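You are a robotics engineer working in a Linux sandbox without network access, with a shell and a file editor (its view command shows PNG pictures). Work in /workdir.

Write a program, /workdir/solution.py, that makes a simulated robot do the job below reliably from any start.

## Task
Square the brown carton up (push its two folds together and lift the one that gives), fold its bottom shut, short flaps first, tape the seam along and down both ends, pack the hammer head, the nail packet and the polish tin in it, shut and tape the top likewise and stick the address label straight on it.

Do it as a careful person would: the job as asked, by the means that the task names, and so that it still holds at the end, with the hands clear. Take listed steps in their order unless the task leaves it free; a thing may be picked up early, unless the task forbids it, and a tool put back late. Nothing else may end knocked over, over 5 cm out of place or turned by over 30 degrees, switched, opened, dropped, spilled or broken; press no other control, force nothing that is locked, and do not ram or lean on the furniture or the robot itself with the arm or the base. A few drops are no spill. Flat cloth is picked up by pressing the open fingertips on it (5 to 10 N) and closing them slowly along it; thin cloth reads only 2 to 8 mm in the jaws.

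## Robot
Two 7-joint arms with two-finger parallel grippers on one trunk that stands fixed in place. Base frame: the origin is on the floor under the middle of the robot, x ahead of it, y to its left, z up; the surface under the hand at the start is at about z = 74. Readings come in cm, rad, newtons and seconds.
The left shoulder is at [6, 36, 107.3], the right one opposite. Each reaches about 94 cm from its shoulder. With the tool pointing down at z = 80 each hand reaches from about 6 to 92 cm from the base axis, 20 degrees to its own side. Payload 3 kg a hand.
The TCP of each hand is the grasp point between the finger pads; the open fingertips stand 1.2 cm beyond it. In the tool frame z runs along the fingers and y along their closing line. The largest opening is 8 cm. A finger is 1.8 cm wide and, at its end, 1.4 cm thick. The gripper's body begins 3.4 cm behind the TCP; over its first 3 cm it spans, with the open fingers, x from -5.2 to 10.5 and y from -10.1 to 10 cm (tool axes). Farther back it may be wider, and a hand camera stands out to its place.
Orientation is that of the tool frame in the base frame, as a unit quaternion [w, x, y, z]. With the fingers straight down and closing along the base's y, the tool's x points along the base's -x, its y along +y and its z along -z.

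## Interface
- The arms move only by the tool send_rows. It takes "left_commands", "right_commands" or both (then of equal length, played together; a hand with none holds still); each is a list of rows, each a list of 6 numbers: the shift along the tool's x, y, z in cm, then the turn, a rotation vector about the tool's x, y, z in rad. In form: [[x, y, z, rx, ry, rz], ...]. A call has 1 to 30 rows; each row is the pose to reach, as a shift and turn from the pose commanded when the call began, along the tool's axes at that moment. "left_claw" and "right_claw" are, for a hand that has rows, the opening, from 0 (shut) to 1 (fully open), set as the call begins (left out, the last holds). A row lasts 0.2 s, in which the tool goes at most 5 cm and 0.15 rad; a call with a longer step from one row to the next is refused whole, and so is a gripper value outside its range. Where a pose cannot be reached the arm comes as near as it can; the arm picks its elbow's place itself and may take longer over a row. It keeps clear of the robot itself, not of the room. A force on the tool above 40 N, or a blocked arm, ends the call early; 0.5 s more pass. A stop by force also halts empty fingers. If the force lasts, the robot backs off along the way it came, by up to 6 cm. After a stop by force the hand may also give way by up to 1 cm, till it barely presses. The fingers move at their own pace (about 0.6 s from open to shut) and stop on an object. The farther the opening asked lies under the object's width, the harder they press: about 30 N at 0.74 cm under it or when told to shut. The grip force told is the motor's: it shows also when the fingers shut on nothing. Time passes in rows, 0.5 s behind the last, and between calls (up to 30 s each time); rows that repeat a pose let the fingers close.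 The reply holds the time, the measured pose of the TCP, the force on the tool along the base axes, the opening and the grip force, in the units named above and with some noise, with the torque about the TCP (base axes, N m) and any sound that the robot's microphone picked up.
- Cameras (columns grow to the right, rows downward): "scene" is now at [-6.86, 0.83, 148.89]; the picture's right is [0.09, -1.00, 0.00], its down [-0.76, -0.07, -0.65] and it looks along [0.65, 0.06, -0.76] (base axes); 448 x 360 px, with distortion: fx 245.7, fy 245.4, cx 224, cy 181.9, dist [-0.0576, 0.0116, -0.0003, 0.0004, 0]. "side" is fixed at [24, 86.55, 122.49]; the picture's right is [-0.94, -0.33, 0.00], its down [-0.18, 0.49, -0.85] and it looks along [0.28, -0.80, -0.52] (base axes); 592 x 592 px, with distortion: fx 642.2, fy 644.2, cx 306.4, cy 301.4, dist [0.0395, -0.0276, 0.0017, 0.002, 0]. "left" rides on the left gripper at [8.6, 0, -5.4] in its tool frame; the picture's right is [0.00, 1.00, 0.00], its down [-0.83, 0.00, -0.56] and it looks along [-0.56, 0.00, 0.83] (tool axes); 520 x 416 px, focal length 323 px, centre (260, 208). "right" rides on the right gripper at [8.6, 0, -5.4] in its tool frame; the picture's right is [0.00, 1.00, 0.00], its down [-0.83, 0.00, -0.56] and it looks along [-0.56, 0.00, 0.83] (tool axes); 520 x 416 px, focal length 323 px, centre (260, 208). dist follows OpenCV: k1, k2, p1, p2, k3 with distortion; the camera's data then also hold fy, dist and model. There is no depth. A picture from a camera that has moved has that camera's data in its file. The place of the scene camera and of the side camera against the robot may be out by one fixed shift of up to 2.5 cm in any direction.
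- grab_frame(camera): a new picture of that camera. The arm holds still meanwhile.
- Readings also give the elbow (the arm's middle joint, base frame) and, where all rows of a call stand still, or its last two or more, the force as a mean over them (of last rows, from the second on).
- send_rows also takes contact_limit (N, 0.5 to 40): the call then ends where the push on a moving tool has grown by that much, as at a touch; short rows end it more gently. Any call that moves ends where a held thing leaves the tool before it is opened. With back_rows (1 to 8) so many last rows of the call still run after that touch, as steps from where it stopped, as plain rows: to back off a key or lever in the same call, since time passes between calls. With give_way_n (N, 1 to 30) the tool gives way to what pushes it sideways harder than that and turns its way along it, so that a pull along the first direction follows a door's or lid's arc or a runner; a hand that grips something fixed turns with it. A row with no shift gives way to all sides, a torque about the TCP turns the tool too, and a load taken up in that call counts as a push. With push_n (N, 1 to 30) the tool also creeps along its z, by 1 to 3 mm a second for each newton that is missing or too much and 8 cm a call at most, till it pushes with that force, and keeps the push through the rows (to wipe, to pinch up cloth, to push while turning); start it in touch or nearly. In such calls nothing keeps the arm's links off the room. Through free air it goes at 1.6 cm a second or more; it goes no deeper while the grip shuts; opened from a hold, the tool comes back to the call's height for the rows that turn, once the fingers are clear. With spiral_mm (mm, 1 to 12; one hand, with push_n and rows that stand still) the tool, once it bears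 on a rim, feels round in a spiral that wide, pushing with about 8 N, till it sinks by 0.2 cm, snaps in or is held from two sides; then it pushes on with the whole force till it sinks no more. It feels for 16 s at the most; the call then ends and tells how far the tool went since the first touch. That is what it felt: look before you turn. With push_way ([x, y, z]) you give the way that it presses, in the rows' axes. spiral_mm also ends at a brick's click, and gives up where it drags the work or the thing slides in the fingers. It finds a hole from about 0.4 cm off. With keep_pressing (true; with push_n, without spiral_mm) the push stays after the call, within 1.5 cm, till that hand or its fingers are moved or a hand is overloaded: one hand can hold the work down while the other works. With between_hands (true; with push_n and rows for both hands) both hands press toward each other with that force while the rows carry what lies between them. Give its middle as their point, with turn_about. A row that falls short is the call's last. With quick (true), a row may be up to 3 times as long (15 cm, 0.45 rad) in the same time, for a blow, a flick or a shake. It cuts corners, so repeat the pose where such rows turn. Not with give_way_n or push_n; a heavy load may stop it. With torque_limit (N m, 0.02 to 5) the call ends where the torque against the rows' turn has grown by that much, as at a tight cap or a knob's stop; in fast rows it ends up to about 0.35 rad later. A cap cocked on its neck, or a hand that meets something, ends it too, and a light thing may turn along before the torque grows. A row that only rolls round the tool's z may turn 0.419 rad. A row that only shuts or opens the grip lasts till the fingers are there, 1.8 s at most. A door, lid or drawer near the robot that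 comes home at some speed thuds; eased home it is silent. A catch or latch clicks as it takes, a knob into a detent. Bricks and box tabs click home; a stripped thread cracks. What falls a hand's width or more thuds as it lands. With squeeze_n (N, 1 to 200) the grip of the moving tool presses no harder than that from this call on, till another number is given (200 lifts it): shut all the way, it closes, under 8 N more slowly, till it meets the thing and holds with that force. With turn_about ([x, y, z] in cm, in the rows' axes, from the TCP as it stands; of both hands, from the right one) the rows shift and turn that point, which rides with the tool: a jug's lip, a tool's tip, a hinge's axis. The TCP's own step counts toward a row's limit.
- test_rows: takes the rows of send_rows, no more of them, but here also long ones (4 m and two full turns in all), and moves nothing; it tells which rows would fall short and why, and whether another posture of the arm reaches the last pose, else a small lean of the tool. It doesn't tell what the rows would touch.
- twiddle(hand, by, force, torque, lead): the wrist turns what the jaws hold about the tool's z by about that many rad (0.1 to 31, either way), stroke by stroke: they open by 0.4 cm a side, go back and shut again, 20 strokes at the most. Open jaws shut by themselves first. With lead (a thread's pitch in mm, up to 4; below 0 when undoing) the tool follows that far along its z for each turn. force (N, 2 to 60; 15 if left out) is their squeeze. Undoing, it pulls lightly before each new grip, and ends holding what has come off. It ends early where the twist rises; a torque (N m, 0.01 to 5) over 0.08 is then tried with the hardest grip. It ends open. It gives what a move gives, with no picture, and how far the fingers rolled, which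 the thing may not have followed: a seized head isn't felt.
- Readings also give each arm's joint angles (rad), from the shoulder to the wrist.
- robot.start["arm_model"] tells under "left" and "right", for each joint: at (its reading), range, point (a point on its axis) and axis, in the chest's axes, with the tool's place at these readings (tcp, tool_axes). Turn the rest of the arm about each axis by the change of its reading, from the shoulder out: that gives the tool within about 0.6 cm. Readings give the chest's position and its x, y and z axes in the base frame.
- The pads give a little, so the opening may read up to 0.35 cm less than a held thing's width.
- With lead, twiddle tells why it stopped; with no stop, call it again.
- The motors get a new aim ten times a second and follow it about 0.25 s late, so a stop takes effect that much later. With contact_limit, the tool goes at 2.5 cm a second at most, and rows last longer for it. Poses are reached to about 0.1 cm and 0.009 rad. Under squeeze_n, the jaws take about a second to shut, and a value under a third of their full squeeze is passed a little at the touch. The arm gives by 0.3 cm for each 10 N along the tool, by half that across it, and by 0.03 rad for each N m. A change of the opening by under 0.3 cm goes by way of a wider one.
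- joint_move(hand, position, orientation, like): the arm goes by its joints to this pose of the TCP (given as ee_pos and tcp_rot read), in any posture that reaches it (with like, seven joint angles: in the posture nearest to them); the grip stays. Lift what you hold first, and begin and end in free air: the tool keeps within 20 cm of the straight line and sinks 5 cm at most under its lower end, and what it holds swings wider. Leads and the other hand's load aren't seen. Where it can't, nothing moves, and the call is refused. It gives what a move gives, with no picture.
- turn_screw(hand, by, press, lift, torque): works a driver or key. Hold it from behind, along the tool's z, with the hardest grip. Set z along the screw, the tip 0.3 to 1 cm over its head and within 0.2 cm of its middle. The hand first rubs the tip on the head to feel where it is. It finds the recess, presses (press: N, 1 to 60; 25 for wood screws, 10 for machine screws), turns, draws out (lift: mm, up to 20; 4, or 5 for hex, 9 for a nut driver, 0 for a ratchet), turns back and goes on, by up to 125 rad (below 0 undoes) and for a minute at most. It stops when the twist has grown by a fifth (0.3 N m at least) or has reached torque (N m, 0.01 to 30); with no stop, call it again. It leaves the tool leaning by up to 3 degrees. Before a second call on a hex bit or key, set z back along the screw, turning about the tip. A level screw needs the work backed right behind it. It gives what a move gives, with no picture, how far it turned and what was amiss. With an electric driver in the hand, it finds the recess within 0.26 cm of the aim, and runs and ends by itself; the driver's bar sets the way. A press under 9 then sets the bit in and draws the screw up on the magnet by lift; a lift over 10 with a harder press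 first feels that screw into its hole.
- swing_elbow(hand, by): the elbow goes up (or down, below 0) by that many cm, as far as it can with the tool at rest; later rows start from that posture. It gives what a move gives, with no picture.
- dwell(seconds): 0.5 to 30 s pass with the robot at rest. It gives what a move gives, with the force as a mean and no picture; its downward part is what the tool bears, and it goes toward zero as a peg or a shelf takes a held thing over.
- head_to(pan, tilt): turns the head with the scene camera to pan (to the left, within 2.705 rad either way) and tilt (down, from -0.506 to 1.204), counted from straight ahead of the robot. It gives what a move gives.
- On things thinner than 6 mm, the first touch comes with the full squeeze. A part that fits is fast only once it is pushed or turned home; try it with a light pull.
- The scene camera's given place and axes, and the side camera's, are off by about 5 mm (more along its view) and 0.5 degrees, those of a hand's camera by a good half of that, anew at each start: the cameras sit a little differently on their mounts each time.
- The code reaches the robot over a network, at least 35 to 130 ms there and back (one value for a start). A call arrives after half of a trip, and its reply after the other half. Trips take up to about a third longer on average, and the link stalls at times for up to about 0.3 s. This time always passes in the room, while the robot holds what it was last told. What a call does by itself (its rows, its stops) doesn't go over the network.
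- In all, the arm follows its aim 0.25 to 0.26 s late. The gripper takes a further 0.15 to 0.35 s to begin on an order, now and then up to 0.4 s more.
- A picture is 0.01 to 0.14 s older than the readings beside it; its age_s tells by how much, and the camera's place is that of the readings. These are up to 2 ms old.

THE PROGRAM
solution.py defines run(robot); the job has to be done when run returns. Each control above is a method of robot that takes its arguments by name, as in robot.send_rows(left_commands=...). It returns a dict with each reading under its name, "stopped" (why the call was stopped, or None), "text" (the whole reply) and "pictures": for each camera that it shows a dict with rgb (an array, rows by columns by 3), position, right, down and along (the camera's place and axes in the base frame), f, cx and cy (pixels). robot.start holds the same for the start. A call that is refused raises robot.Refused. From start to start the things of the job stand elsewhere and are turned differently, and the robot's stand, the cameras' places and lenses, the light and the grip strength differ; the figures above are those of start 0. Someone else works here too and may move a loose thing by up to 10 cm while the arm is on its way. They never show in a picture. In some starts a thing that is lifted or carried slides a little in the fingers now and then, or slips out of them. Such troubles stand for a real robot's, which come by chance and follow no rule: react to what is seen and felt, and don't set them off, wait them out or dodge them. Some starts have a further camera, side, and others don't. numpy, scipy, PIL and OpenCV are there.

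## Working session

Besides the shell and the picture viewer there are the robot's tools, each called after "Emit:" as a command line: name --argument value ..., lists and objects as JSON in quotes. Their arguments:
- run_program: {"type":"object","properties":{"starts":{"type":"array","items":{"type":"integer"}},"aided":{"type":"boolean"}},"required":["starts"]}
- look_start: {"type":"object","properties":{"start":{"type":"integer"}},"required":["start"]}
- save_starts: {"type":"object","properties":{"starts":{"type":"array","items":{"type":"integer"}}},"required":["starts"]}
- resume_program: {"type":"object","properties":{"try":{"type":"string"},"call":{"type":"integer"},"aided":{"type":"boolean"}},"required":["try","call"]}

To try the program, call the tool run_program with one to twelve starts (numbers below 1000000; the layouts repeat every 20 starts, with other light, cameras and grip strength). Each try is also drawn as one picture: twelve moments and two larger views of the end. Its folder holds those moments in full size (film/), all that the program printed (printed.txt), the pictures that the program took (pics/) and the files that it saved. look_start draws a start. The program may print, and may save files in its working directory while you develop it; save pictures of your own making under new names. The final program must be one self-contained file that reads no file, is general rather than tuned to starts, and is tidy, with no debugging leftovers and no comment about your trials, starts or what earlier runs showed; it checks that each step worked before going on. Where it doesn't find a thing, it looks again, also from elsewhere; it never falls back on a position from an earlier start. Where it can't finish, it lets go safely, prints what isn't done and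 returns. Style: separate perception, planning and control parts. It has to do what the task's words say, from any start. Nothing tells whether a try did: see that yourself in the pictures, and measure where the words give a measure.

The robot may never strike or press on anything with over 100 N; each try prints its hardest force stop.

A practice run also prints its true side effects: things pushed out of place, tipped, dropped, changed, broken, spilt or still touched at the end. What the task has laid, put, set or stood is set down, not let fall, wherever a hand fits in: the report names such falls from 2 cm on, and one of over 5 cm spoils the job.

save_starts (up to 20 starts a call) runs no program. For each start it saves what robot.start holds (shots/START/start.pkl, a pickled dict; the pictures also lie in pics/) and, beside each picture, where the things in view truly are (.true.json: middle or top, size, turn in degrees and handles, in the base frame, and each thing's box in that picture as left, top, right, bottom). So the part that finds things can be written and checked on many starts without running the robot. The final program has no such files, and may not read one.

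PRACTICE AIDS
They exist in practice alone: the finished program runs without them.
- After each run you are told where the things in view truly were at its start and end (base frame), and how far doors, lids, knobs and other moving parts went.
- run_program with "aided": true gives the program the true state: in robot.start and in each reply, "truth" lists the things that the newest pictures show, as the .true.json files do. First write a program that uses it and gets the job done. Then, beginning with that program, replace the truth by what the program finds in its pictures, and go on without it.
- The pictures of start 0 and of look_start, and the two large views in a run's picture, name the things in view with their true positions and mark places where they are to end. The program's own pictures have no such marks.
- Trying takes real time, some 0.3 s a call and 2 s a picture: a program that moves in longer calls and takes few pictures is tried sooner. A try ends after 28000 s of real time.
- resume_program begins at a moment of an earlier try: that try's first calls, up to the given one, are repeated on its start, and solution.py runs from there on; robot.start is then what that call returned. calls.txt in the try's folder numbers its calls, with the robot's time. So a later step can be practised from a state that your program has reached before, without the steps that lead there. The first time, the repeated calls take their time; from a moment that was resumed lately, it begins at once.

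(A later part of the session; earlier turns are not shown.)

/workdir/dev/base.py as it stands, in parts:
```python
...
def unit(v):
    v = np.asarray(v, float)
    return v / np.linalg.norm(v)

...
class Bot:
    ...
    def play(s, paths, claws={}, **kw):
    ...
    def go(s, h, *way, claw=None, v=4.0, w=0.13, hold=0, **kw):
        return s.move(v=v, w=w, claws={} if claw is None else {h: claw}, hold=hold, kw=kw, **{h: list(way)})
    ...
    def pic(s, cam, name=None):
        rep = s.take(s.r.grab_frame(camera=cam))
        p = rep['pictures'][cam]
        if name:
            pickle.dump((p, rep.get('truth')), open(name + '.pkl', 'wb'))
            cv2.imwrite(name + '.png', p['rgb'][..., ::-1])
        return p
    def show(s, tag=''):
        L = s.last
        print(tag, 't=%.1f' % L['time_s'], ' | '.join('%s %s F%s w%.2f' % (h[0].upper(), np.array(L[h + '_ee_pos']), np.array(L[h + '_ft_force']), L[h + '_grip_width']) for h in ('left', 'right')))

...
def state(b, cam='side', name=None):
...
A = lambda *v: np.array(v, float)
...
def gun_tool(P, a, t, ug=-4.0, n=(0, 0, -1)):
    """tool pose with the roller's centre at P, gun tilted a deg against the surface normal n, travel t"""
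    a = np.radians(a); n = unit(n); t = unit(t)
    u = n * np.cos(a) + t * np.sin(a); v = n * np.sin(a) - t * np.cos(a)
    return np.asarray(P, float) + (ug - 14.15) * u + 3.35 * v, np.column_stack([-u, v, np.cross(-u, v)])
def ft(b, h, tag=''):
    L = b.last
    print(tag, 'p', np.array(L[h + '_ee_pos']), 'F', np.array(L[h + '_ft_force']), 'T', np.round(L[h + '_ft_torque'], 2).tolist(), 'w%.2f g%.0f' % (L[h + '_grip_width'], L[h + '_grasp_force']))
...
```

View /workdir/tmp/m.png

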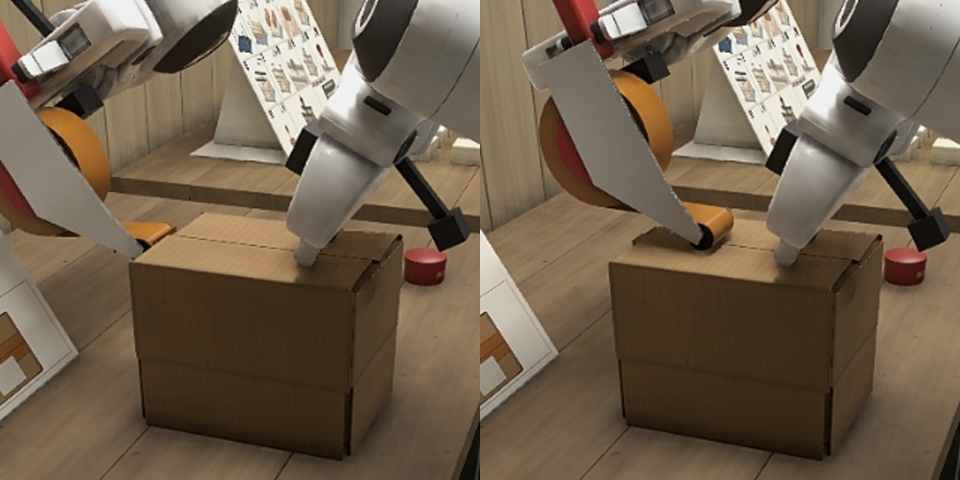

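```bash
cd /workdir; ls; ls dev runs tmp; cat dev/base.py
```

```text
dev
pics
runs
shots
solution.py
start0
tmp
dev:
base.py
e1.py
e10.py
e11.py
e12.py
e13.py
e14.py
e15.py
e16.py
e2.py
e3.py
e4.py
e5.py
e6.py
e7.py
e8.py
e9.py

runs:
002_start8
003_start0
004_start9
005_start9
006_start5
007_start5
008_start5
009_start0
010_start0
011_start0
012_start0
013_start0
014_start0
015_start0
016_start0
017_start0
018_start0
019_start0
020_start0
021_start0
022_start0
023_start0
024_start0
025_start0

tmp:
arm.py
crop.py
k1.py
lay.py
m.png
m2.png
m3.png
mont.py
r1.py
truth.py
import numpy as np, cv2, pickle
from scipy.spatial.transform import Rotation as Rot, Slerp

def unit(v):
    v = np.asarray(v, float)
    return v / np.linalg.norm(v)

def frame(z, y):
    z = unit(z); y = np.asarray(y, float); y = unit(y - z * (y @ z))
    return np.column_stack([np.cross(y, z), y, z])

def frame_zx(z, x):
    z = unit(z); x = np.asarray(x, float); x = unit(x - z * (x @ z))
    return np.column_stack([x, np.cross(z, x), z])

def rotv(v):
    return Rot.from_rotvec(np.asarray(v, float)).as_matrix()
def rz(a): return rotv([0, 0, a])
def ry(a): return rotv([0, a, 0])
def rx(a): return rotv([a, 0, 0])
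DOWN = frame([0, 0, -1], [0, 1, 0])
def q2m(q): return Rot.from_quat([q[1], q[2], q[3], q[0]]).as_matrix()
def m2q(m):
    q = Rot.from_matrix(m).as_quat()
    return [q[3], q[0], q[1], q[2]]
np.set_printoptions(precision=1, suppress=True, linewidth=200)

class Bot:
    def __init__(s, robot):
        s.r = robot; s.last = robot.start
        s.cmd = {h: s.meas(h) for h in ('left', 'right')}
        s.n = 0
    def meas(s, h):
        return np.array(s.last[h + '_ee_pos'], float), q2m(s.last[h + '_tcp_rot'])
    def force(s, h): return np.array(s.last[h + '_ft_force'])
    def width(s, h): return s.last[h + '_grip_width']
    def take(s, rep):
        if 'left_ee_pos' in rep: s.last = rep
        return rep
    def rows(s, h, poses):
        p0, R0 = s.cmd[h]
        return [list(R0.T @ (p - p0)) + list(Rot.from_matrix(R0.T @ R).as_rotvec()) for p, R in poses]
    def play(s, paths, claws={}, **kw):
        n = len(next(iter(paths.values())))
        for i in range(0, n, 30):
            a = {h + '_commands': s.rows(h, P[i:i + 30]) for h, P in paths.items()}
            for h, c in claws.items(): a[h + '_claw'] = c
            rep = s.take(s.r.send_rows(**a, **kw))
            if s.extra(): print('   note:', [e[:110] for e in s.extra()])
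            for h, P in paths.items():
                s.cmd[h] = P[i:i + 30][-1]
            if rep['stopped'] or 'push_n' in kw or 'give_way_n' in kw:
                for h in paths: s.cmd[h] = s.rest(h)
                if rep['stopped']:
                    pass
                    return rep
            for h in paths:
                p, R = s.rest(h)
                e = np.linalg.norm(p - s.cmd[h][0]); a = np.linalg.norm(Rot.from_matrix(R.T @ s.cmd[h][1]).as_rotvec())
                F = np.linalg.norm(s.force(h))
                if e > 0.7 + 0.015 * F or a > 0.04 + 0.002 * F:
                    print('   off by', h, round(e, 2), round(a, 3), p, s.cmd[h][0], s.force(h), s.extra())
                    s.cmd[h] = (p, R)
        return rep
    def extra(s):
        return [l for l in s.last['text'].split('\n') if not l.startswith(('time_s', 'left_', 'right_', 'chest', 'head pan', 'stops so far')) and 'joints allow' not in l]
    def rest(s, h):
        p, R = s.meas(h); f = R.T @ s.force(h)
        if np.linalg.norm(f) > 2.5: p = p - R @ (f * [0.028, 0.028, 0.03])
        return p, R
    def line(s, a, b, n):
        rv = Rot.from_matrix(a[1].T @ b[1]).as_rotvec()
        return [(a[0] + (b[0] - a[0]) * t, a[1] @ rotv(rv * t)) for t in np.arange(1, n + 1) / n]
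    def steps(s, a, b, v=4.0, w=0.13):
        ang = np.linalg.norm(Rot.from_matrix(a[1].T @ b[1]).as_rotvec())
        return max(1, int(np.ceil(max(np.linalg.norm(b[0] - a[0]) / v, ang / w))))
    def move(s, v=4.0, w=0.13, claws={}, hold=0, kw={}, **way):
        """way: left=[(p,R),...], right=[...]"""
        ways = {h: [(np.array(p, float), R) for p, R in (W if isinstance(W, list) else [W])] for h, W in way.items()}
        paths = {h: [] for h in ways}
        cur = {h: s.cmd[h] for h in ways}
        for k in range(max(len(W) for W in ways.values())):
            nxt = {h: (W[k] if k < len(W) else W[-1]) for h, W in ways.items()}
            nxt = {h: (p, cur[h][1] if R is None else R) for h, (p, R) in nxt.items()}
            n = max(s.steps(cur[h], nxt[h], v, w) for h in ways)
            for h in ways: paths[h] += s.line(cur[h], nxt[h], n)
            cur = nxt
        for h in ways: paths[h] += [cur[h]] * hold
        return s.play(paths, claws, **kw)
    def go(s, h, *way, claw=None, v=4.0, w=0.13, hold=0, **kw):
        return s.move(v=v, w=w, claws={} if claw is None else {h: claw}, hold=hold, kw=kw, **{h: list(way)})
    def grip(s, h, c, n=1, **kw):
        return s.play({h: [s.cmd[h]] * n}, {h: c}, **kw)
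    def jm(s, h, p, R, like=None):
        a = dict(hand=h, position=list(map(float, p)), orientation=m2q(R))
        if like is not None: a['like'] = list(map(float, like))
        rep = s.take(s.r.joint_move(**a)); s.cmd[h] = (np.array(p, float), R)
        return rep
    def pic(s, cam, name=None):
        rep = s.take(s.r.grab_frame(camera=cam))
        p = rep['pictures'][cam]
        if name:
            pickle.dump((p, rep.get('truth')), open(name + '.pkl', 'wb'))
            cv2.imwrite(name + '.png', p['rgb'][..., ::-1])
        return p
    def show(s, tag=''):
        L = s.last
        print(tag, 't=%.1f' % L['time_s'], ' | '.join('%s %s F%s w%.2f' % (h[0].upper(), np.array(L[h + '_ee_pos']), np.array(L[h + '_ft_force']), L[h + '_grip_width']) for h in ('left', 'right')))

CAM_P = np.array([8.6, 0, -5.4]); CAM_A = unit([-0.5632, 0, 0.8263])
def look_pose(target, direction, dist, right):
    """tool pose that puts the hand camera at dist from target, looking along direction."""
    a = unit(direction); r = np.asarray(right, float); r = unit(r - a * (r @ a))
    C = np.column_stack([r, np.cross(a, r), a])
    T = np.column_stack([[0, 1, 0], np.cross(CAM_A, [0, 1, 0]), CAM_A])
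    R = C @ T.T
    return np.asarray(target, float) - a * dist - R @ CAM_P, R

def state(b, cam='side', name=None):
    b.pic(cam, name)
    T = b.last['truth']; T = T['things'] if isinstance(T, dict) else T
    th = {t['name']: t for t in T}
    o = []
    for n, t in th.items():
        if 'now' in t: o.append('%s=%.0f' % (''.join(w[0] for w in n.split()[2:]).replace('bw', 'Bw') if 'wall' in n else n.split()[2][0].upper() + n.split()[3][0], t['now']))
    s = ' '.join(sorted(o))
    for n in ('brown carton', 'brown carton inside'):
        if n in th: t = th[n]; s += ' | %s %s y%s t%s' % (n[-6:], t.get('centre', t.get('top')), t['yaw'], t.get('tilt'))
    print('[%s] %s' % (name, s))
    return th

def project(pic, P):
    P = np.asarray(P, float) - pic['position']
    z = P @ pic['along']; x = P @ pic['right'] / z; y = P @ pic['down'] / z
    if 'dist' in pic:
        k1, k2, p1, p2, k3 = pic['dist']; r2 = x * x + y * y; g = 1 + r2 * (k1 + r2 * (k2 + r2 * k3))
        x, y = x * g + 2 * p1 * x * y + p2 * (r2 + 2 * x * x), y * g + p1 * (r2 + 2 * y * y) + 2 * p2 * x * y
    return np.stack([pic['cx'] + pic['f'] * x, pic['cy'] + pic.get('fy', pic['f']) * y], -1)

def rectify(pic, o, u, v, ur, vr, res, grid=True):
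    U, V = np.meshgrid(np.arange(ur[0], ur[1], 1 / res), np.arange(vr[1], vr[0], -1 / res))
    q = project(pic, np.asarray(o, float) + U[..., None] * u + V[..., None] * v).astype(np.float32) - 0.5
    im = cv2.remap(pic['rgb'], q[..., 0], q[..., 1], cv2.INTER_CUBIC)[..., ::-1].copy()
    if grid:
        for a in range(int(ur[0]), int(ur[1]) + 1):
            for c in range(int(vr[0]), int(vr[1]) + 1):
                x, y = int(round((a - ur[0]) * res)), int(round((vr[1] - c) * res))
                cv2.circle(im, (x, y), 2 if a % 5 == 0 and c % 5 == 0 else 1, (0, 255, 0) if a % 5 == 0 and c % 5 == 0 else (255, 255, 0), -1)
                if a % 5 == 0 and c % 5 == 0: cv2.putText(im, '%d,%d' % (a, c), (x + 2, y - 3), 0, 0.35, (0, 255, 0), 1)
    return im

def lean(a, deg, cam_up=True):
    """fingers point down and toward horizontal direction a; closing across it"""
    a = unit(a); t = np.radians(deg)
    z = a * np.sin(t) + np.array([0, 0, -np.cos(t)])
    x = a * np.cos(t) + np.array([0, 0, np.sin(t)])
    return frame_zx(z, x if cam_up else -x)
def tip(p, R, off=(0, 0, 1.2)):
    return np.asarray(p, float) - R @ np.asarray(off, float), R
A = lambda *v: np.array(v, float)
def truth0(b):
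    T = b.last['truth']; T = T['things'] if isinstance(T, dict) else T
    return {t['name']: t for t in T}
def phi(b, cam='scene'):
    b.pic(cam); th = truth0(b)
    for n, f in (('brown carton left wall', 0), ('brown carton right wall', 0), ('brown carton back wall', 1)):
        if n in th: return abs(180 * f - th[n]['now'])
def ph(b):
    th = truth0(b)
    for n, f in (('brown carton left wall', 0), ('brown carton right wall', 0), ('brown carton back wall', 1)):
        if n in th: return abs(180 * f - th[n]['now'])
def gun_tool(P, a, t, ug=-4.0, n=(0, 0, -1)):
    """tool pose with the roller's centre at P, gun tilted a deg against the surface normal n, travel t"""
    a = np.radians(a); n = unit(n); t = unit(t)
    u = n * np.cos(a) + t * np.sin(a); v = n * np.sin(a) - t * np.cos(a)
    return np.asarray(P, float) + (ug - 14.15) * u + 3.35 * v, np.column_stack([-u, v, np.cross(-u, v)])
def ft(b, h, tag=''):
    L = b.last
    print(tag, 'p', np.array(L[h + '_ee_pos']), 'F', np.array(L[h + '_ft_force']), 'T', np.round(L[h + '_ft_torque'], 2).tolist(), 'w%.2f g%.0f' % (L[h + '_grip_width'], L[h + '_grasp_force']))
def quarter(b, C, half, psi0, psi1, grab, C1, lift, op=0.55, pre=0.22):
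    """turn the carton about y. C: its middle now, C1: its middle afterwards, half: half width along y, grab: grip point from the middle now"""
    def poses(mid, t, gap):
        Q = ry(np.radians((psi1 - psi0) * t)); o = {}
        for h, sg in (('left', 1), ('right', -1)):
            R = Q @ ry(np.radians(psi0)) @ lean([0, -sg, 0], 58, True)
            o[h] = tip(mid + Q @ grab + [0, sg * (half + gap), 0], R, (0.9, 0, 1.2))
        return o
    up = lambda P, dz: {h: (p + [0, 0, dz], R) for h, (p, R) in P.items()}
    seq = lambda *Ps: {h: [P[h] for P in Ps] for h in Ps[0]}
    b.move(claws=dict(left=op, right=op), **seq(up(poses(C, 0, 3.5), 8), poses(C, 0, 3), poses(C, 0, 1)))
    b.move(v=0.3, hold=3, **seq(poses(C, 0, -pre))); b.show('grip')
    hi = lambda t: C + (C1 - C) * t + [0, 0, lift(t)]
    b.move(v=1.5, w=0.1, hold=2, **seq(*[poses(hi(t), t, -pre) for t in np.linspace(0, 1, 10)])); b.show('turned')
    b.move(v=0.4, hold=2, **seq(poses(C1, 1, -pre))); b.show('down')
    b.move(v=0.5, **seq(poses(C1, 1, 1), poses(C1, 1, 3)))
    b.move(**seq(up(poses(C1, 1, 5), 8)))
def flap_pose(H, e, th, r, gam, sgn):
    """open hand whose inner finger holds a flap (hinge H, e = outward) at th deg; sgn: tool y = sgn*e"""
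    t, g = np.radians(th), np.radians(gam); up = A(0, 0, 1)
    z = -e * np.sin(g) - up * np.cos(g); R = frame(z, sgn * e)
    w = -e * np.sin(t) + up * np.cos(t); n = e * np.cos(t) + up * np.sin(t)
    off = min([R @ A(0, -sgn * y, 1.2) for y in (4.0, 5.4)], key=lambda o: o @ n)
    mid = R @ A(0, -sgn * 4.7, 1.2)
    return H + w * (r - mid @ w) + n * (0.35 - off @ n), R
def mid(th):
    for p, q in (('brown carton', 'brown carton back wall'), ('brown carton left wall', 'brown carton right wall')):
        if p in th and q in th: return (A(*th[p]['centre']) + th[q]['centre']) / 2
    return A(*th['brown carton inside']['top'])
def long_pose(H, e, th, r, tilt=45):
    t = np.radians(th); up = A(0, 0, 1); R = lean(-e, tilt, False)
    w = -e * np.sin(t) + up * np.cos(t); n = e * np.cos(t) + up * np.sin(t)
    off = min([R @ A(x, 0, 1.2) for x in (0.9, -0.9)], key=lambda o: o @ n); m = R @ A(0, 0, 1.2)
    return H + w * (r - m @ w) + n * (0.35 - off @ n), R
```

```bash
cd /workdir; cat dev/e7.py; echo ------; cat dev/e13.py; echo ------; cat dev/e14.py; echo -----; cat dev/e15.py; echo ------; cat dev/e16.py
```

```text
def run(robot):
    b = Bot(robot)
    X, Ay = 48.0, 27.6
    def servo(F):
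        for i in range(5):
            f = -b.force('right')[1]
            if abs(f - F) < 1.3: break
            b.go('right', (b.cmd['right'][0] + [0, np.clip((F - f) * 0.06, -1, 0.5), 0], None), hold=1, v=0.25)
    ll, zl, lr, zr = 4, 74.2, -4, 74.35
    RL = lean([0, -1, 0], ll, True); RR = lean([0, 1, 0], lr, False)
    l = lambda y, z: tip([X, y, z], RL, (0.9, 0, 1.2)); r = lambda y, z: tip([X, y, z], RR, (-0.9, 0, 1.2))
    b.move(left=[l(Ay + 1.5, zl + 1), l(Ay + 1.5, zl), l(Ay + 0.05, zl)], right=[r(Ay - 35.5, zr + 2), r(Ay - 35.5, zr), r(Ay - 34.1, zr)], v=1, hold=1)
    servo(10)
    b.go('right', (b.cmd['right'][0] + [0, 0, 1.2], None), v=0.3, hold=1)
    b.pic('scene')
    for F in (14, 18, 22, 26, 30, 34):
        servo(F); a = ph(b); print(F, a)
        if a > 3.5: break
    servo(7); b.show('gave'); print(ph(b))
    def pose(phi, tau, By, th, lag, rl, pre):
        f, t = np.radians(phi - tau), np.radians(tau)
        B = A(X, By, 74.38); w = A(0, -np.cos(f), np.sin(f)); n = A(0, np.sin(f), np.cos(f))
        Ap = B + 20 * A(0, np.cos(t), np.sin(t)); C = B + 14 * w
        dz = 1.8 * np.sin(np.radians(min(th, 48))) - 0.3
        h = (dz - 0.36 * np.cos(f)) / np.sin(f)
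        P = Ap + A(0, (max(h, 0) * w + 0.36 * n)[1] - pre, dz)
        return tip(P, lean([0, -1, 0], th), (0.9, 0, 1.2)), tip(C + [0, -0.36 * np.sin(f) + pre, 0], lean([0, 1, 0], rl, False), (-0.9, 0, 1.2 - lag))
    def track(keys):
        L, R = [], []
        for k0, k1 in zip(keys, keys[1:]):
            n = int(max(abs(k1[0] - k0[0]) / 2, abs(k1[3] - k0[3]) / 4, abs(k1[2] - k0[2]) / 1, 1))
            for s in np.arange(1, n + 1) / n:
                l, r = pose(*(A(*k0) + (A(*k1) - A(*k0)) * s)); L.append(l); R.append(r)
        rep = b.play(dict(left=L + L[-1:] * 3, right=R + R[-1:] * 3)); b.show(keys[-1][0]); state(b, name='k%d' % keys[-1][0])
        return not rep['stopped']
    B0 = Ay - 20
    K = [(7, 0, B0, 4, 0.5, -4, 0.3), (24, 0, B0, 4, 0.7, 0, 0.25), (30, 0, B0 - 7, 4, 0.75, 0, 0.2), (50, 0, B0 - 10, 25, 0.75, 0, 0.15), (65, 0, B0 - 10, 45, 0.9, 0, 0.1), (80, 0, B0 - 10, 48, 2, 0, 0.1),
         (100, 18, B0 - 10, 60, 2, 0, 0.1), (140, 42, B0 - 10, 75, 2, 15, 0.1), (101, 16, B0 - 10, 65, 2, 5, 0), (85, 10, B0 - 10, 60, 2, 0, 0)]
    l0, r0 = pose(*K[0]); b.move(left=[l0], right=[r0], v=0.3)
    for k in range(len(K) - 1):
        if not track(K[k:k + 2]): return
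    b.move(left=[(b.cmd['left'][0] + [0, 5, 3], None)], right=[(b.cmd['right'][0] + [0, -6, 0], None)], v=0.5)
    state(b, name='rel')
------
def run(robot):
    b = Bot(robot)
    b.move(left=[(b.cmd['left'][0] + [0, 3, 12], None)], right=[(b.cmd['right'][0] + [0, -3, 12], None), ([48, -14, 100], DOWN)])
    quarter(b, A(48, 7.0, 81.3), 10.35, -35, 55, A(0, 0, 0), A(52, 7, 85.6), lambda t: 1 + 3 * np.sin(np.pi * t))
    b.move(left=[([52, 25, 102], DOWN)], right=[([52, -11, 102], DOWN)], claws=dict(left=1, right=1))
    th = state(b, name='a0')
    C = A(*th['brown carton inside']['top']); print(C, th['brown carton'])
    C = (A(*th['brown carton front wall' if 'brown carton front wall' in th else 'brown carton']['centre']) + th['brown carton back wall']['centre']) / 2
    def go(*keys):
        b.move(v=1, hold=2, **{h: [flap_pose(A(C[0], C[1] + sg * 10, 89.8), A(0, sg, 0), t, r, 15, sg) for t, r in keys] for h, sg in (('left', 1), ('right', -1))})
    go((-25, 5.5)); go((0, 5), (30, 4.5), (60, 4), (90, 3.3)); b.show(90); state(b, name='a1')
    go((110, 3), (130, 3)); b.show(130); state(b, name='a2')
    go((145, 3)); b.show(145); state(b, name='a3')
    go((110, 3), (70, 3), (30, 5)); state(b, name='a4')
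------
def mid(th):
    for p, q in (('brown carton', 'brown carton back wall'), ('brown carton left wall', 'brown carton right wall')):
        if p in th and q in th: return (A(*th[p]['centre']) + th[q]['centre']) / 2
    return A(*th['brown carton inside']['top'])
def long_pose(H, e, th, r, tilt=45):
    t = np.radians(th); up = A(0, 0, 1); R = lean(-e, tilt, False)
    w = -e * np.sin(t) + up * np.cos(t); n = e * np.cos(t) + up * np.sin(t)
    off = min([R @ A(x, 0, 1.2) for x in (0.9, -0.9)], key=lambda o: o @ n); m = R @ A(0, 0, 1.2)
    return H + w * (r - m @ w) + n * (0.35 - off @ n), R
def run(robot):
    b = Bot(robot); C = A(52.1, 7.15, 0)
    def go(*keys):
        b.move(v=1, hold=2, **{h: [flap_pose(A(C[0], C[1] + sg * 10, 89.8), A(0, sg, 0), t, r, 15, sg) for t, r in keys] for h, sg in (('left', 1), ('right', -1))})
    for t in (152, 160, 168):
        go((t, 3.2)); b.show(t); state(b)
        if np.linalg.norm(b.force('left')) > 12: break
    go((110, 3), (70, 3), (30, 5)); state(b)
    go((70, 3), (110, 3), (t - 5, 3.2)); robot.dwell(seconds=25)
    go((110, 3), (70, 3), (30, 5)); state(b)
    b.move(left=[([52, 22, 104], DOWN), ([59.3, 12, 104], rz(-np.pi / 2) @ DOWN), ([59.3, 7.1, 102], None)], right=[([52, -12, 104], DOWN), ([52, -22, 104], DOWN), ([52, -22, 104], DOWN)], claws=dict(left=0.5))
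    b.go('left', ([59.3, 7.1, 95.3], None), v=2); b.grip('left', 0, 3); b.show('pinch')
    b.go('left', *[(C + rz(a) @ A(7.2, 0, 95.3), rz(a - np.pi / 2) @ DOWN) for a in np.linspace(0, np.pi / 2, 10)[1:]], w=0.08, hold=2); b.show('spun')
    b.grip('left', 0.4, 3); b.go('left', (b.cmd['left'][0] + [0, 0, 6], None), (b.cmd['left'][0] + [0, 8, 6], None))
    th = state(b, name='a0'); C = mid(th); print(C)
    def go(*keys):
        b.move(v=1, hold=2, **{h: [long_pose(A(C[0] + 4, C[1] + sg * 7, 90.2), A(0, sg, 0), t, r) for t, r in keys] for h, sg in (('left', 1), ('right', -1))})
    b.move(claws=dict(left=0.4, right=0.4), **{h: [long_pose(A(C[0] + 4, C[1] + sg * 11, 94), A(0, sg, 0), 0, 5)] for h, sg in (('left', 1), ('right', -1))})
    go((-20, 5.5))
    for t in (15, 30, 60, 90):
        go((t - 15, 5), (t, 5 if t < 90 else 4)); b.show(t); state(b, name='l%d' % t)
-----
def run(robot):
    b = Bot(robot); C = A(52.1, 7.9, 0); Z = 90.55; ey = A(0, 1, 0)
    def go(*keys):
        b.move(v=1, hold=2, **{h: [long_pose(A(C[0] + 4, C[1] + sg * 7, 90.2), A(0, sg, 0), t, r) for t, r in keys] for h, sg in (('left', 1), ('right', -1))})
    go((94, 4)); robot.dwell(seconds=4); b.show('hold'); go((60, 5), (30, 5), (0, 6))
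    th = state(b, name='a0'); C = mid(th); print(C)
    RS = lean([1, 0, 0], 25, False); X = C[0] - 6
    b.move(left=[([C[0], C[1] + 12, 102], None), tip([X, C[1], 99], RS)], right=[([56, -8, 104], None), ([54, -19, 100], rz(0.17) @ DOWN)], claws=dict(left=1, right=0.6))
    b.go('left', tip([X, C[1], 95], RS), tip([X, C[1], Z + 0.3], RS), v=1, hold=2); b.show('straddle'); state(b, name='a1')
    b.pic('right'); b.pic('scene'); g = truth0(b)['red tape gun']; print(g)
    Rg = rz(np.radians(g['yaw'])); p = A(*g['centre']) + Rg @ [-4, -1.7, 0]; R = Rg @ DOWN
    b.go('right', (p + [0, 0, 8], R), (p, R), v=2, hold=1); b.grip('right', 0, 4); ft(b, 'right', 'shut')
    T = [-1, 0, 0]; xf = C[0] + 10.35 + 1.3
    b.go('right', (p + [0, 0, 24], R), gun_tool([xf + 4, -14, 88], 25, T), gun_tool([xf + 3, C[1], 85], 25, T), gun_tool([xf + 1, C[1], 84.5], 25, T), hold=2); ft(b, 'right', 'free')
    b.go('right', gun_tool([xf - 1, C[1], 84.5], 25, T), contact_limit=2, v=0.2); ft(b, 'right', 'touch')
    xf = b.cmd['right'][0][0] - gun_tool([0, 0, 0], 25, T)[0][0]; print('xf', xf - C[0])
    b.go('right', gun_tool([xf - 0.25, C[1], 84.5], 25, T), hold=3); ft(b, 'right', 'press'); b.show()
    for z in (86, 88, 89.8):
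        b.go('right', gun_tool([xf - 0.25, C[1], z], 25, T), v=0.5, hold=2); ft(b, 'right', z)
    state(b, name='a3')
    for a in (30, 60, 90):
        r = np.radians(a); b.go('right', gun_tool([xf - 0.25 - 1.9 * (1 - np.cos(r)), C[1], 89.8 + 1.9 * np.sin(r)], 25, T), v=0.4, hold=2); ft(b, 'right', 'c%d' % a)
    b.go('right', gun_tool([C[0] + 4, C[1], Z + 1.15], 25, T), v=0.5, hold=2); ft(b, 'right', 'top'); b.show()
    state(b, name='a4'); b.pic('scene', 'a5')
------
def press(b, h, n, way=(0, 0, -1), rows=5):
    return b.play({h: [b.cmd[h]] * rows}, push_n=n, keep_pressing=True, push_way=list(b.cmd[h][1].T @ unit(way)))
def run(robot):
    b = Bot(robot); C = A(52.0, 7.9, 0); Z = 90.55
    RS = lean([1, 0, 0], 25, False); X = C[0] - 4
    b.go('left', tip([X, C[1], 96], RS), tip([X, C[1], 92.5], RS), v=1, claw=0.8); b.go('left', tip([X, C[1], Z + 0.6], RS), v=0.5, claw=0.6, hold=1)
    press(b, 'left', 18); b.show('straddle'); state(b, name='a1')
    b.pic('scene'); g = truth0(b)['red tape gun']
    Rg = rz(np.radians(g['yaw'])); p = A(*g['centre']) + Rg @ [-4, -1.7, 0]; R = Rg @ DOWN
    b.go('right', (p + [0, 0, 8], R), (p, R), v=2, hold=2); b.grip('right', 0, 4); ft(b, 'right', 'shut')
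    T = [-1, 0, 0]; xf = C[0] + 10.35 + 1.3; th = 35
    b.go('right', (p + [0, 0, 24], R), gun_tool([xf + 4, -14, 88], th, T), gun_tool([xf + 3, C[1], 85], th, T), gun_tool([xf + 1, C[1], 84.5], th, T), hold=2); ft(b, 'right', 'free')
    b.go('right', gun_tool([xf - 0.4, C[1], 84.5], th, T), v=0.3, hold=3); ft(b, 'right', 'press'); b.show()
    for z in (86, 88, 89.8):
        b.go('right', gun_tool([xf - 0.4, C[1], z], th, T), v=0.5, hold=2); ft(b, 'right', z)
    state(b, name='a3')
    for a in (30, 60, 90):
        r = np.radians(a); b.go('right', gun_tool([xf - 0.3 - 1.9 * (1 - np.cos(r)), C[1], 89.8 + 1.95 * np.sin(r)], th, T), v=0.4, hold=2); ft(b, 'right', 'c%d' % a)
    b.go('right', gun_tool([C[0] + 7, C[1], Z + 1.15], 25, T), v=0.5, hold=2); ft(b, 'right', 'top'); b.show()
    b.go('right', gun_tool([C[0] + 4, C[1], Z + 1.15], 25, T), v=0.5, hold=2); ft(b, 'right', 'top'); b.show()
    state(b, name='a4'); b.pic('scene', 'a5')
```

```bash
cd /workdir
cat runs/025_start0/printed.txt | head -60; tail -25 runs/025_start0/calls.txt; ls runs/025_start0 pics start0/pics; cat tmp/crop.py; python3 -c "
import json
print(open('shots/0/pics/000_side.true.json').read()[:3000])"
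```

```text
straddle t=182.1 L [47.5  7.9 91.8] F[-1.4  1.2 15.1] w4.71 | R [ 54.1 -19.2  99.7] F[1.  0.  0.2] w4.85
[a1] Bb=90 Bt=1 Bw=93 Fb=90 Lb=96 Lt=0 Rt=0 lw=87 | carton [51.9, 0.6, 85.6] y0.0 t90 | inside [51.9, 7.8, 89.6] y0.0 tNone
shut p [ 53.7 -22.4  76.8] F [ 0.6 -1.   0.9] T [0.04, 0.26, 0.01] w2.19 g30
free p [77.7  8.1 97.5] F [-0.2 -0.5 -4.6] T [-0.02, -0.1, 0.01] w2.19 g30
press p [76.5  7.8 97.6] F [ 5.5  0.3 -3.7] T [0.01, -0.82, -0.13] w2.21 g30
 t=198.3 L [47.5  7.8 91.8] F[-1.9  1.4 18.1] w4.71 | R [76.5  7.8 97.6] F[ 5.5  0.3 -3.7] w2.21
86 p [76.5  7.8 99. ] F [ 5.7 -0.5 -4.8] T [-0.04, -0.83, -0.07] w2.23 g30
   note: ['heard: rip']
88 p [ 76.5   7.7 101. ] F [ 3.6  0.2 -5. ] T [-0.08, -0.63, -0.02] w2.23 g30
   note: ['heard: rip']
89.8 p [ 76.5   7.8 102.9] F [ 4.3 -0.1 -4.6] T [-0.08, -0.72, -0.03] w2.23 g30
[a3] Bb=90 Bt=0 Bw=93 Fb=90 Lb=96 Lt=0 Rt=0 lw=87 rw=87 | carton [51.9, 0.6, 85.6] y0.0 t90 | inside [51.9, 7.8, 89.6] y0.0 tNone
   note: ['heard: rip']
c30 p [ 76.3   7.8 104. ] F [ 5.5 -0.3  0.6] T [0.03, -0.28, -0.05] w2.23 g30
c60 p [ 75.4   7.9 104.6] F [ 0.5  0.1 -3.8] T [-0.01, 0.03, -0.03] w2.18 g30
c90 p [ 74.4   7.9 104.8] F [-0.4 -0.1 -4.3] T [0.0, -0.08, 0.03] w2.18 g30
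top p [ 69.6   7.9 106.8] F [-0.2 -0.6 -4.2] T [0.01, -0.02, -0.07] w2.18 g30
 t=212.0 L [47.5  7.8 91.8] F[-1.2 -0.4 18.8] w4.71 | R [ 69.6   7.9 106.8] F[-0.2 -0.6 -4.2] w2.18
top p [ 66.5   7.9 106.9] F [-0.1 -0.3 -4. ] T [0.0, -0.03, -0.02] w2.18 g30
 t=214.3 L [47.5  7.8 91.8] F[-0.7 -1.2 19.3] w4.78 | R [ 66.5   7.9 106.9] F[-0.1 -0.3 -4. ] w2.18
[a4] Bb=90 Bt=0 Bw=93 Fb=90 Lb=96 Lt=0 Rt=0 lw=87 rw=87 | carton [51.9, 0.6, 85.6] y0.0 t90 | inside [51.9, 7.8, 89.6] y0.0 tNone
84 169.6 s dwell
85 172.6 s send_rows
86 172.7 s grab_frame
87 176.8 s send_rows
88 179.0 s send_rows
89 180.4 s send_rows
90 182.1 s send_rows
91 182.2 s grab_frame
92 182.4 s grab_frame
93 185.8 s send_rows
94 187.7 s send_rows
95 194.5 s send_rows
96 196.1 s send_rows
97 198.3 s send_rows
98 200.0 s send_rows
99 201.8 s send_rows
100 203.7 s send_rows
101 203.8 s grab_frame
102 205.5 s send_rows
103 207.1 s send_rows
104 208.8 s send_rows
105 212.0 s send_rows
106 214.3 s send_rows
107 214.4 s grab_frame
108 214.6 s grab_frame
pics:

runs/025_start0:
a1.pkl
a1.png
a3.pkl
a3.png
a4.pkl
a4.png
a5.pkl
a5.png
calls.txt
film
film.png
pics
printed.txt
solution.py

start0/pics:
000_left.json
000_left.png
000_right.json
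000_right.png
000_scene.json
000_scene.png
000_side.json
000_side.png
import cv2,numpy as np,sys,glob
R=sorted(glob.glob('/workdir/runs/*'))[-1]+'/'
x0,y0,x1,y1,s=map(float,sys.argv[1:6])
ims=[cv2.resize(cv2.imread((R+n+'.png') if '/' not in n else n)[int(y0):int(y1),int(x0):int(x1)],None,fx=s,fy=s,interpolation=cv2.INTER_CUBIC) for n in sys.argv[6:]]
cv2.imwrite('/workdir/tmp/m.png',np.hstack(ims))
{"time_s": 0.0, "things": [{"name": "brown carton", "centre": [51.0, 19.0, 74.2], "size": [20.0, 9.1, 0.4], "yaw": -90.0, "tilt": 0, "foot_top_z": [74.0, 74.3], "box": [214, 296, 325, 361]}, {"name": "hammer head", "centre": [41.1, 45.2, 75.5], "size": [9.5, 3.0, 3.0], "yaw": -103.0, "tilt": 0, "foot_top_z": [74.0, 77.0], "box": [232, 417, 304, 505]}, {"name": "brown carton inside", "top": [47.0, 19.0, 81.3], "size": [18.8, 12.8], "yaw": -90.0}, {"name": "nail packet", "centre": [50.7, 35.5, 75.4], "size": [8.0, 4.5, 2.8], "yaw": -49.0, "tilt": 0, "foot_top_z": [74.0, 76.8], "box": [198, 343, 258, 413]}, {"name": "polish tin", "centre": [45.3, -30.5, 75.6], "size": [5.4, 5.4, 3.2], "yaw": -61.0, "tilt": 0, "foot_top_z": [74.0, 77.2], "box": [389, 165, 418, 191]}, {"name": "address label", "centre": [61.3, 43.0, 81.5], "size": [5.8, 9.0, 0.0], "yaw": -90.0, "tilt": 0, "foot_top_z": [81.4, 81.6], "box": [41, 327, 151, 379]}, {"name": "brown carton back top flap", "centre": [59.1, 5.0, 75.1], "handles": [[61.9, 5.0, 75.1]], "moves": "turns", "axis": [0.0, 1.0, 0.0], "pivot": [55.6, 5.0, 75.1], "now": 0.0, "shut_open": [90.0, 0.0], "box": [215, 221, 306, 284]}, {"name": "brown carton back wall", "centre": [51.0, 5.0, 75.1], "moves": "turns", "axis": [-1.0, 0.0, 0.0], "pivot": [51.0, -5.0, 74.9], "now": 178.0, "shut_open": [90.0, 0.0], "box": [259, 226, 362, 296]}, {"name": "red tape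 gun", "centre": [57.4, -16.6, 76.9], "size": [30.7, 12.5, 5.8], "yaw": 10.0, "tilt": 0, "foot_top_z": [74.0, 79.8], "handles": [[48.5, -19.9, 76.9]], "box": [242, 158, 408, 215]}, {"name": "brown carton back bottom flap", "centre": [42.9, 5.0, 75.1], "handles": [[40.1, 1.8, 75.1]], "moves": "turns", "axis": [0.0, -1.0, 0.0], "pivot": [46.4, 5.0, 75.1], "now": 0.0, "shut_open": [90.0, 0.0], "box": [323, 235, 405, 306]}, {"name": "brown carton front top flap", "centre": [59.1, 19.0, 74.2], "handles": [[61.9, 19.0, 74.2]], "moves": "turns", "axis": [0.0, -1.0, 0.0], "pivot": [55.6, 19.0, 74.2], "now": 0.0, "shut_open": [90.0, 0.0], "box": [166, 276, 259, 344]}, {"name": "brown carton left top flap", "centre": [58.7, 22.0, 74.8], "handles": [[61.5, 22.0, 74.8]], "moves": "turns", "axis": [0.0, 1.0, -0.03], "pivot": [55.2, 22.0, 74.8], "now": 0.0, "shut_open": [90.0, 0.0], "box": [168, 276, 261, 342]}, {"name": "brown carton left wall", "centre": [51.0, 22.0, 74.8], "moves": "turns", "axis": [-1.0, 0.0, 0.0], "pivot": [51.0, 15.0, 74.9], "now": 2.0, "shut_open": [90.0, 0.0], "box": [218, 285, 320, 358]}, {"name": "brown carton left bottom flap", "centre": [43.3, 22.0, 74.8], "handles": [[40.5, 19.8, 74.9]], "moves": "turns", "axis": [0.0, -1.0, 0.03], "pivot": [46.8, 22.0, 74.8], "now": 0.0, "shut_open": [90.0, 0.0], "box": [282, 296, 370, 369]}, {"name": "brown carton front bottom flap", "centre": [42.9, 19.0, 74.2], "handles": [[40.1, 22.2, 74.2]], "moves": "turns", "axis": [0.0, 1.0, 0.0], "pivot": [46.4, 19.0, 74.2], "now": 0.0, "shut_open": [90.0, 0.0], "box": [286, 289, 
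```

View /workdir/start0/pics/000_side.png

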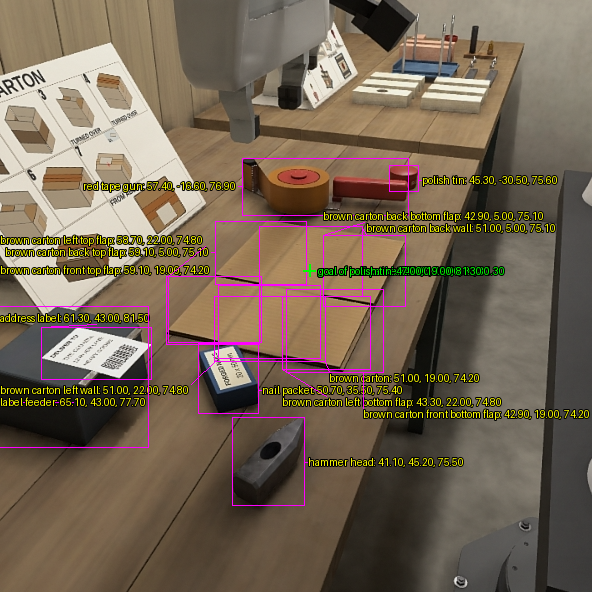

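```bash
cd /workdir; cat >> dev/base.py <<'E'
def press(b, h, n, way=(0, 0, -1), rows=5):
    return b.play({h: [b.cmd[h]] * rows}, push_n=n, keep_pressing=True, push_way=list(b.cmd[h][1].T @ unit(way)))
E
cat > dev/e17.py <<'E'
def run(robot):
    b = Bot(robot); C = A(52.0, 7.9, 0); Z = 90.3
    T = [-1, 0, 0]; xf = C[0] + 10.35; th = 35
    b.cmd['right'] = gun_tool([xf + 0.9, C[1], 89.8], th, T)
    for a in (0, 30, 60, 90):
        r = np.radians(a); b.go('right', gun_tool([xf + 0.85 * np.cos(r), C[1], Z + 0.85 * np.sin(r)], th, T), v=0.4, hold=2); ft(b, 'right', 'c%d' % a)
    for x in (8, 5, 2):
        b.go('right', gun_tool([C[0] + x, C[1], Z + 0.85], 25, T), v=0.5, hold=2); ft(b, 'right', 'top'); b.show()
    state(b, name='a4'); b.pic('scene', 'a5'); b.pic('left', 'a6'); b.pic('right', 'a7')
E
cat dev/base.py dev/e17.py > solution.py
```

```text
(no output)
```

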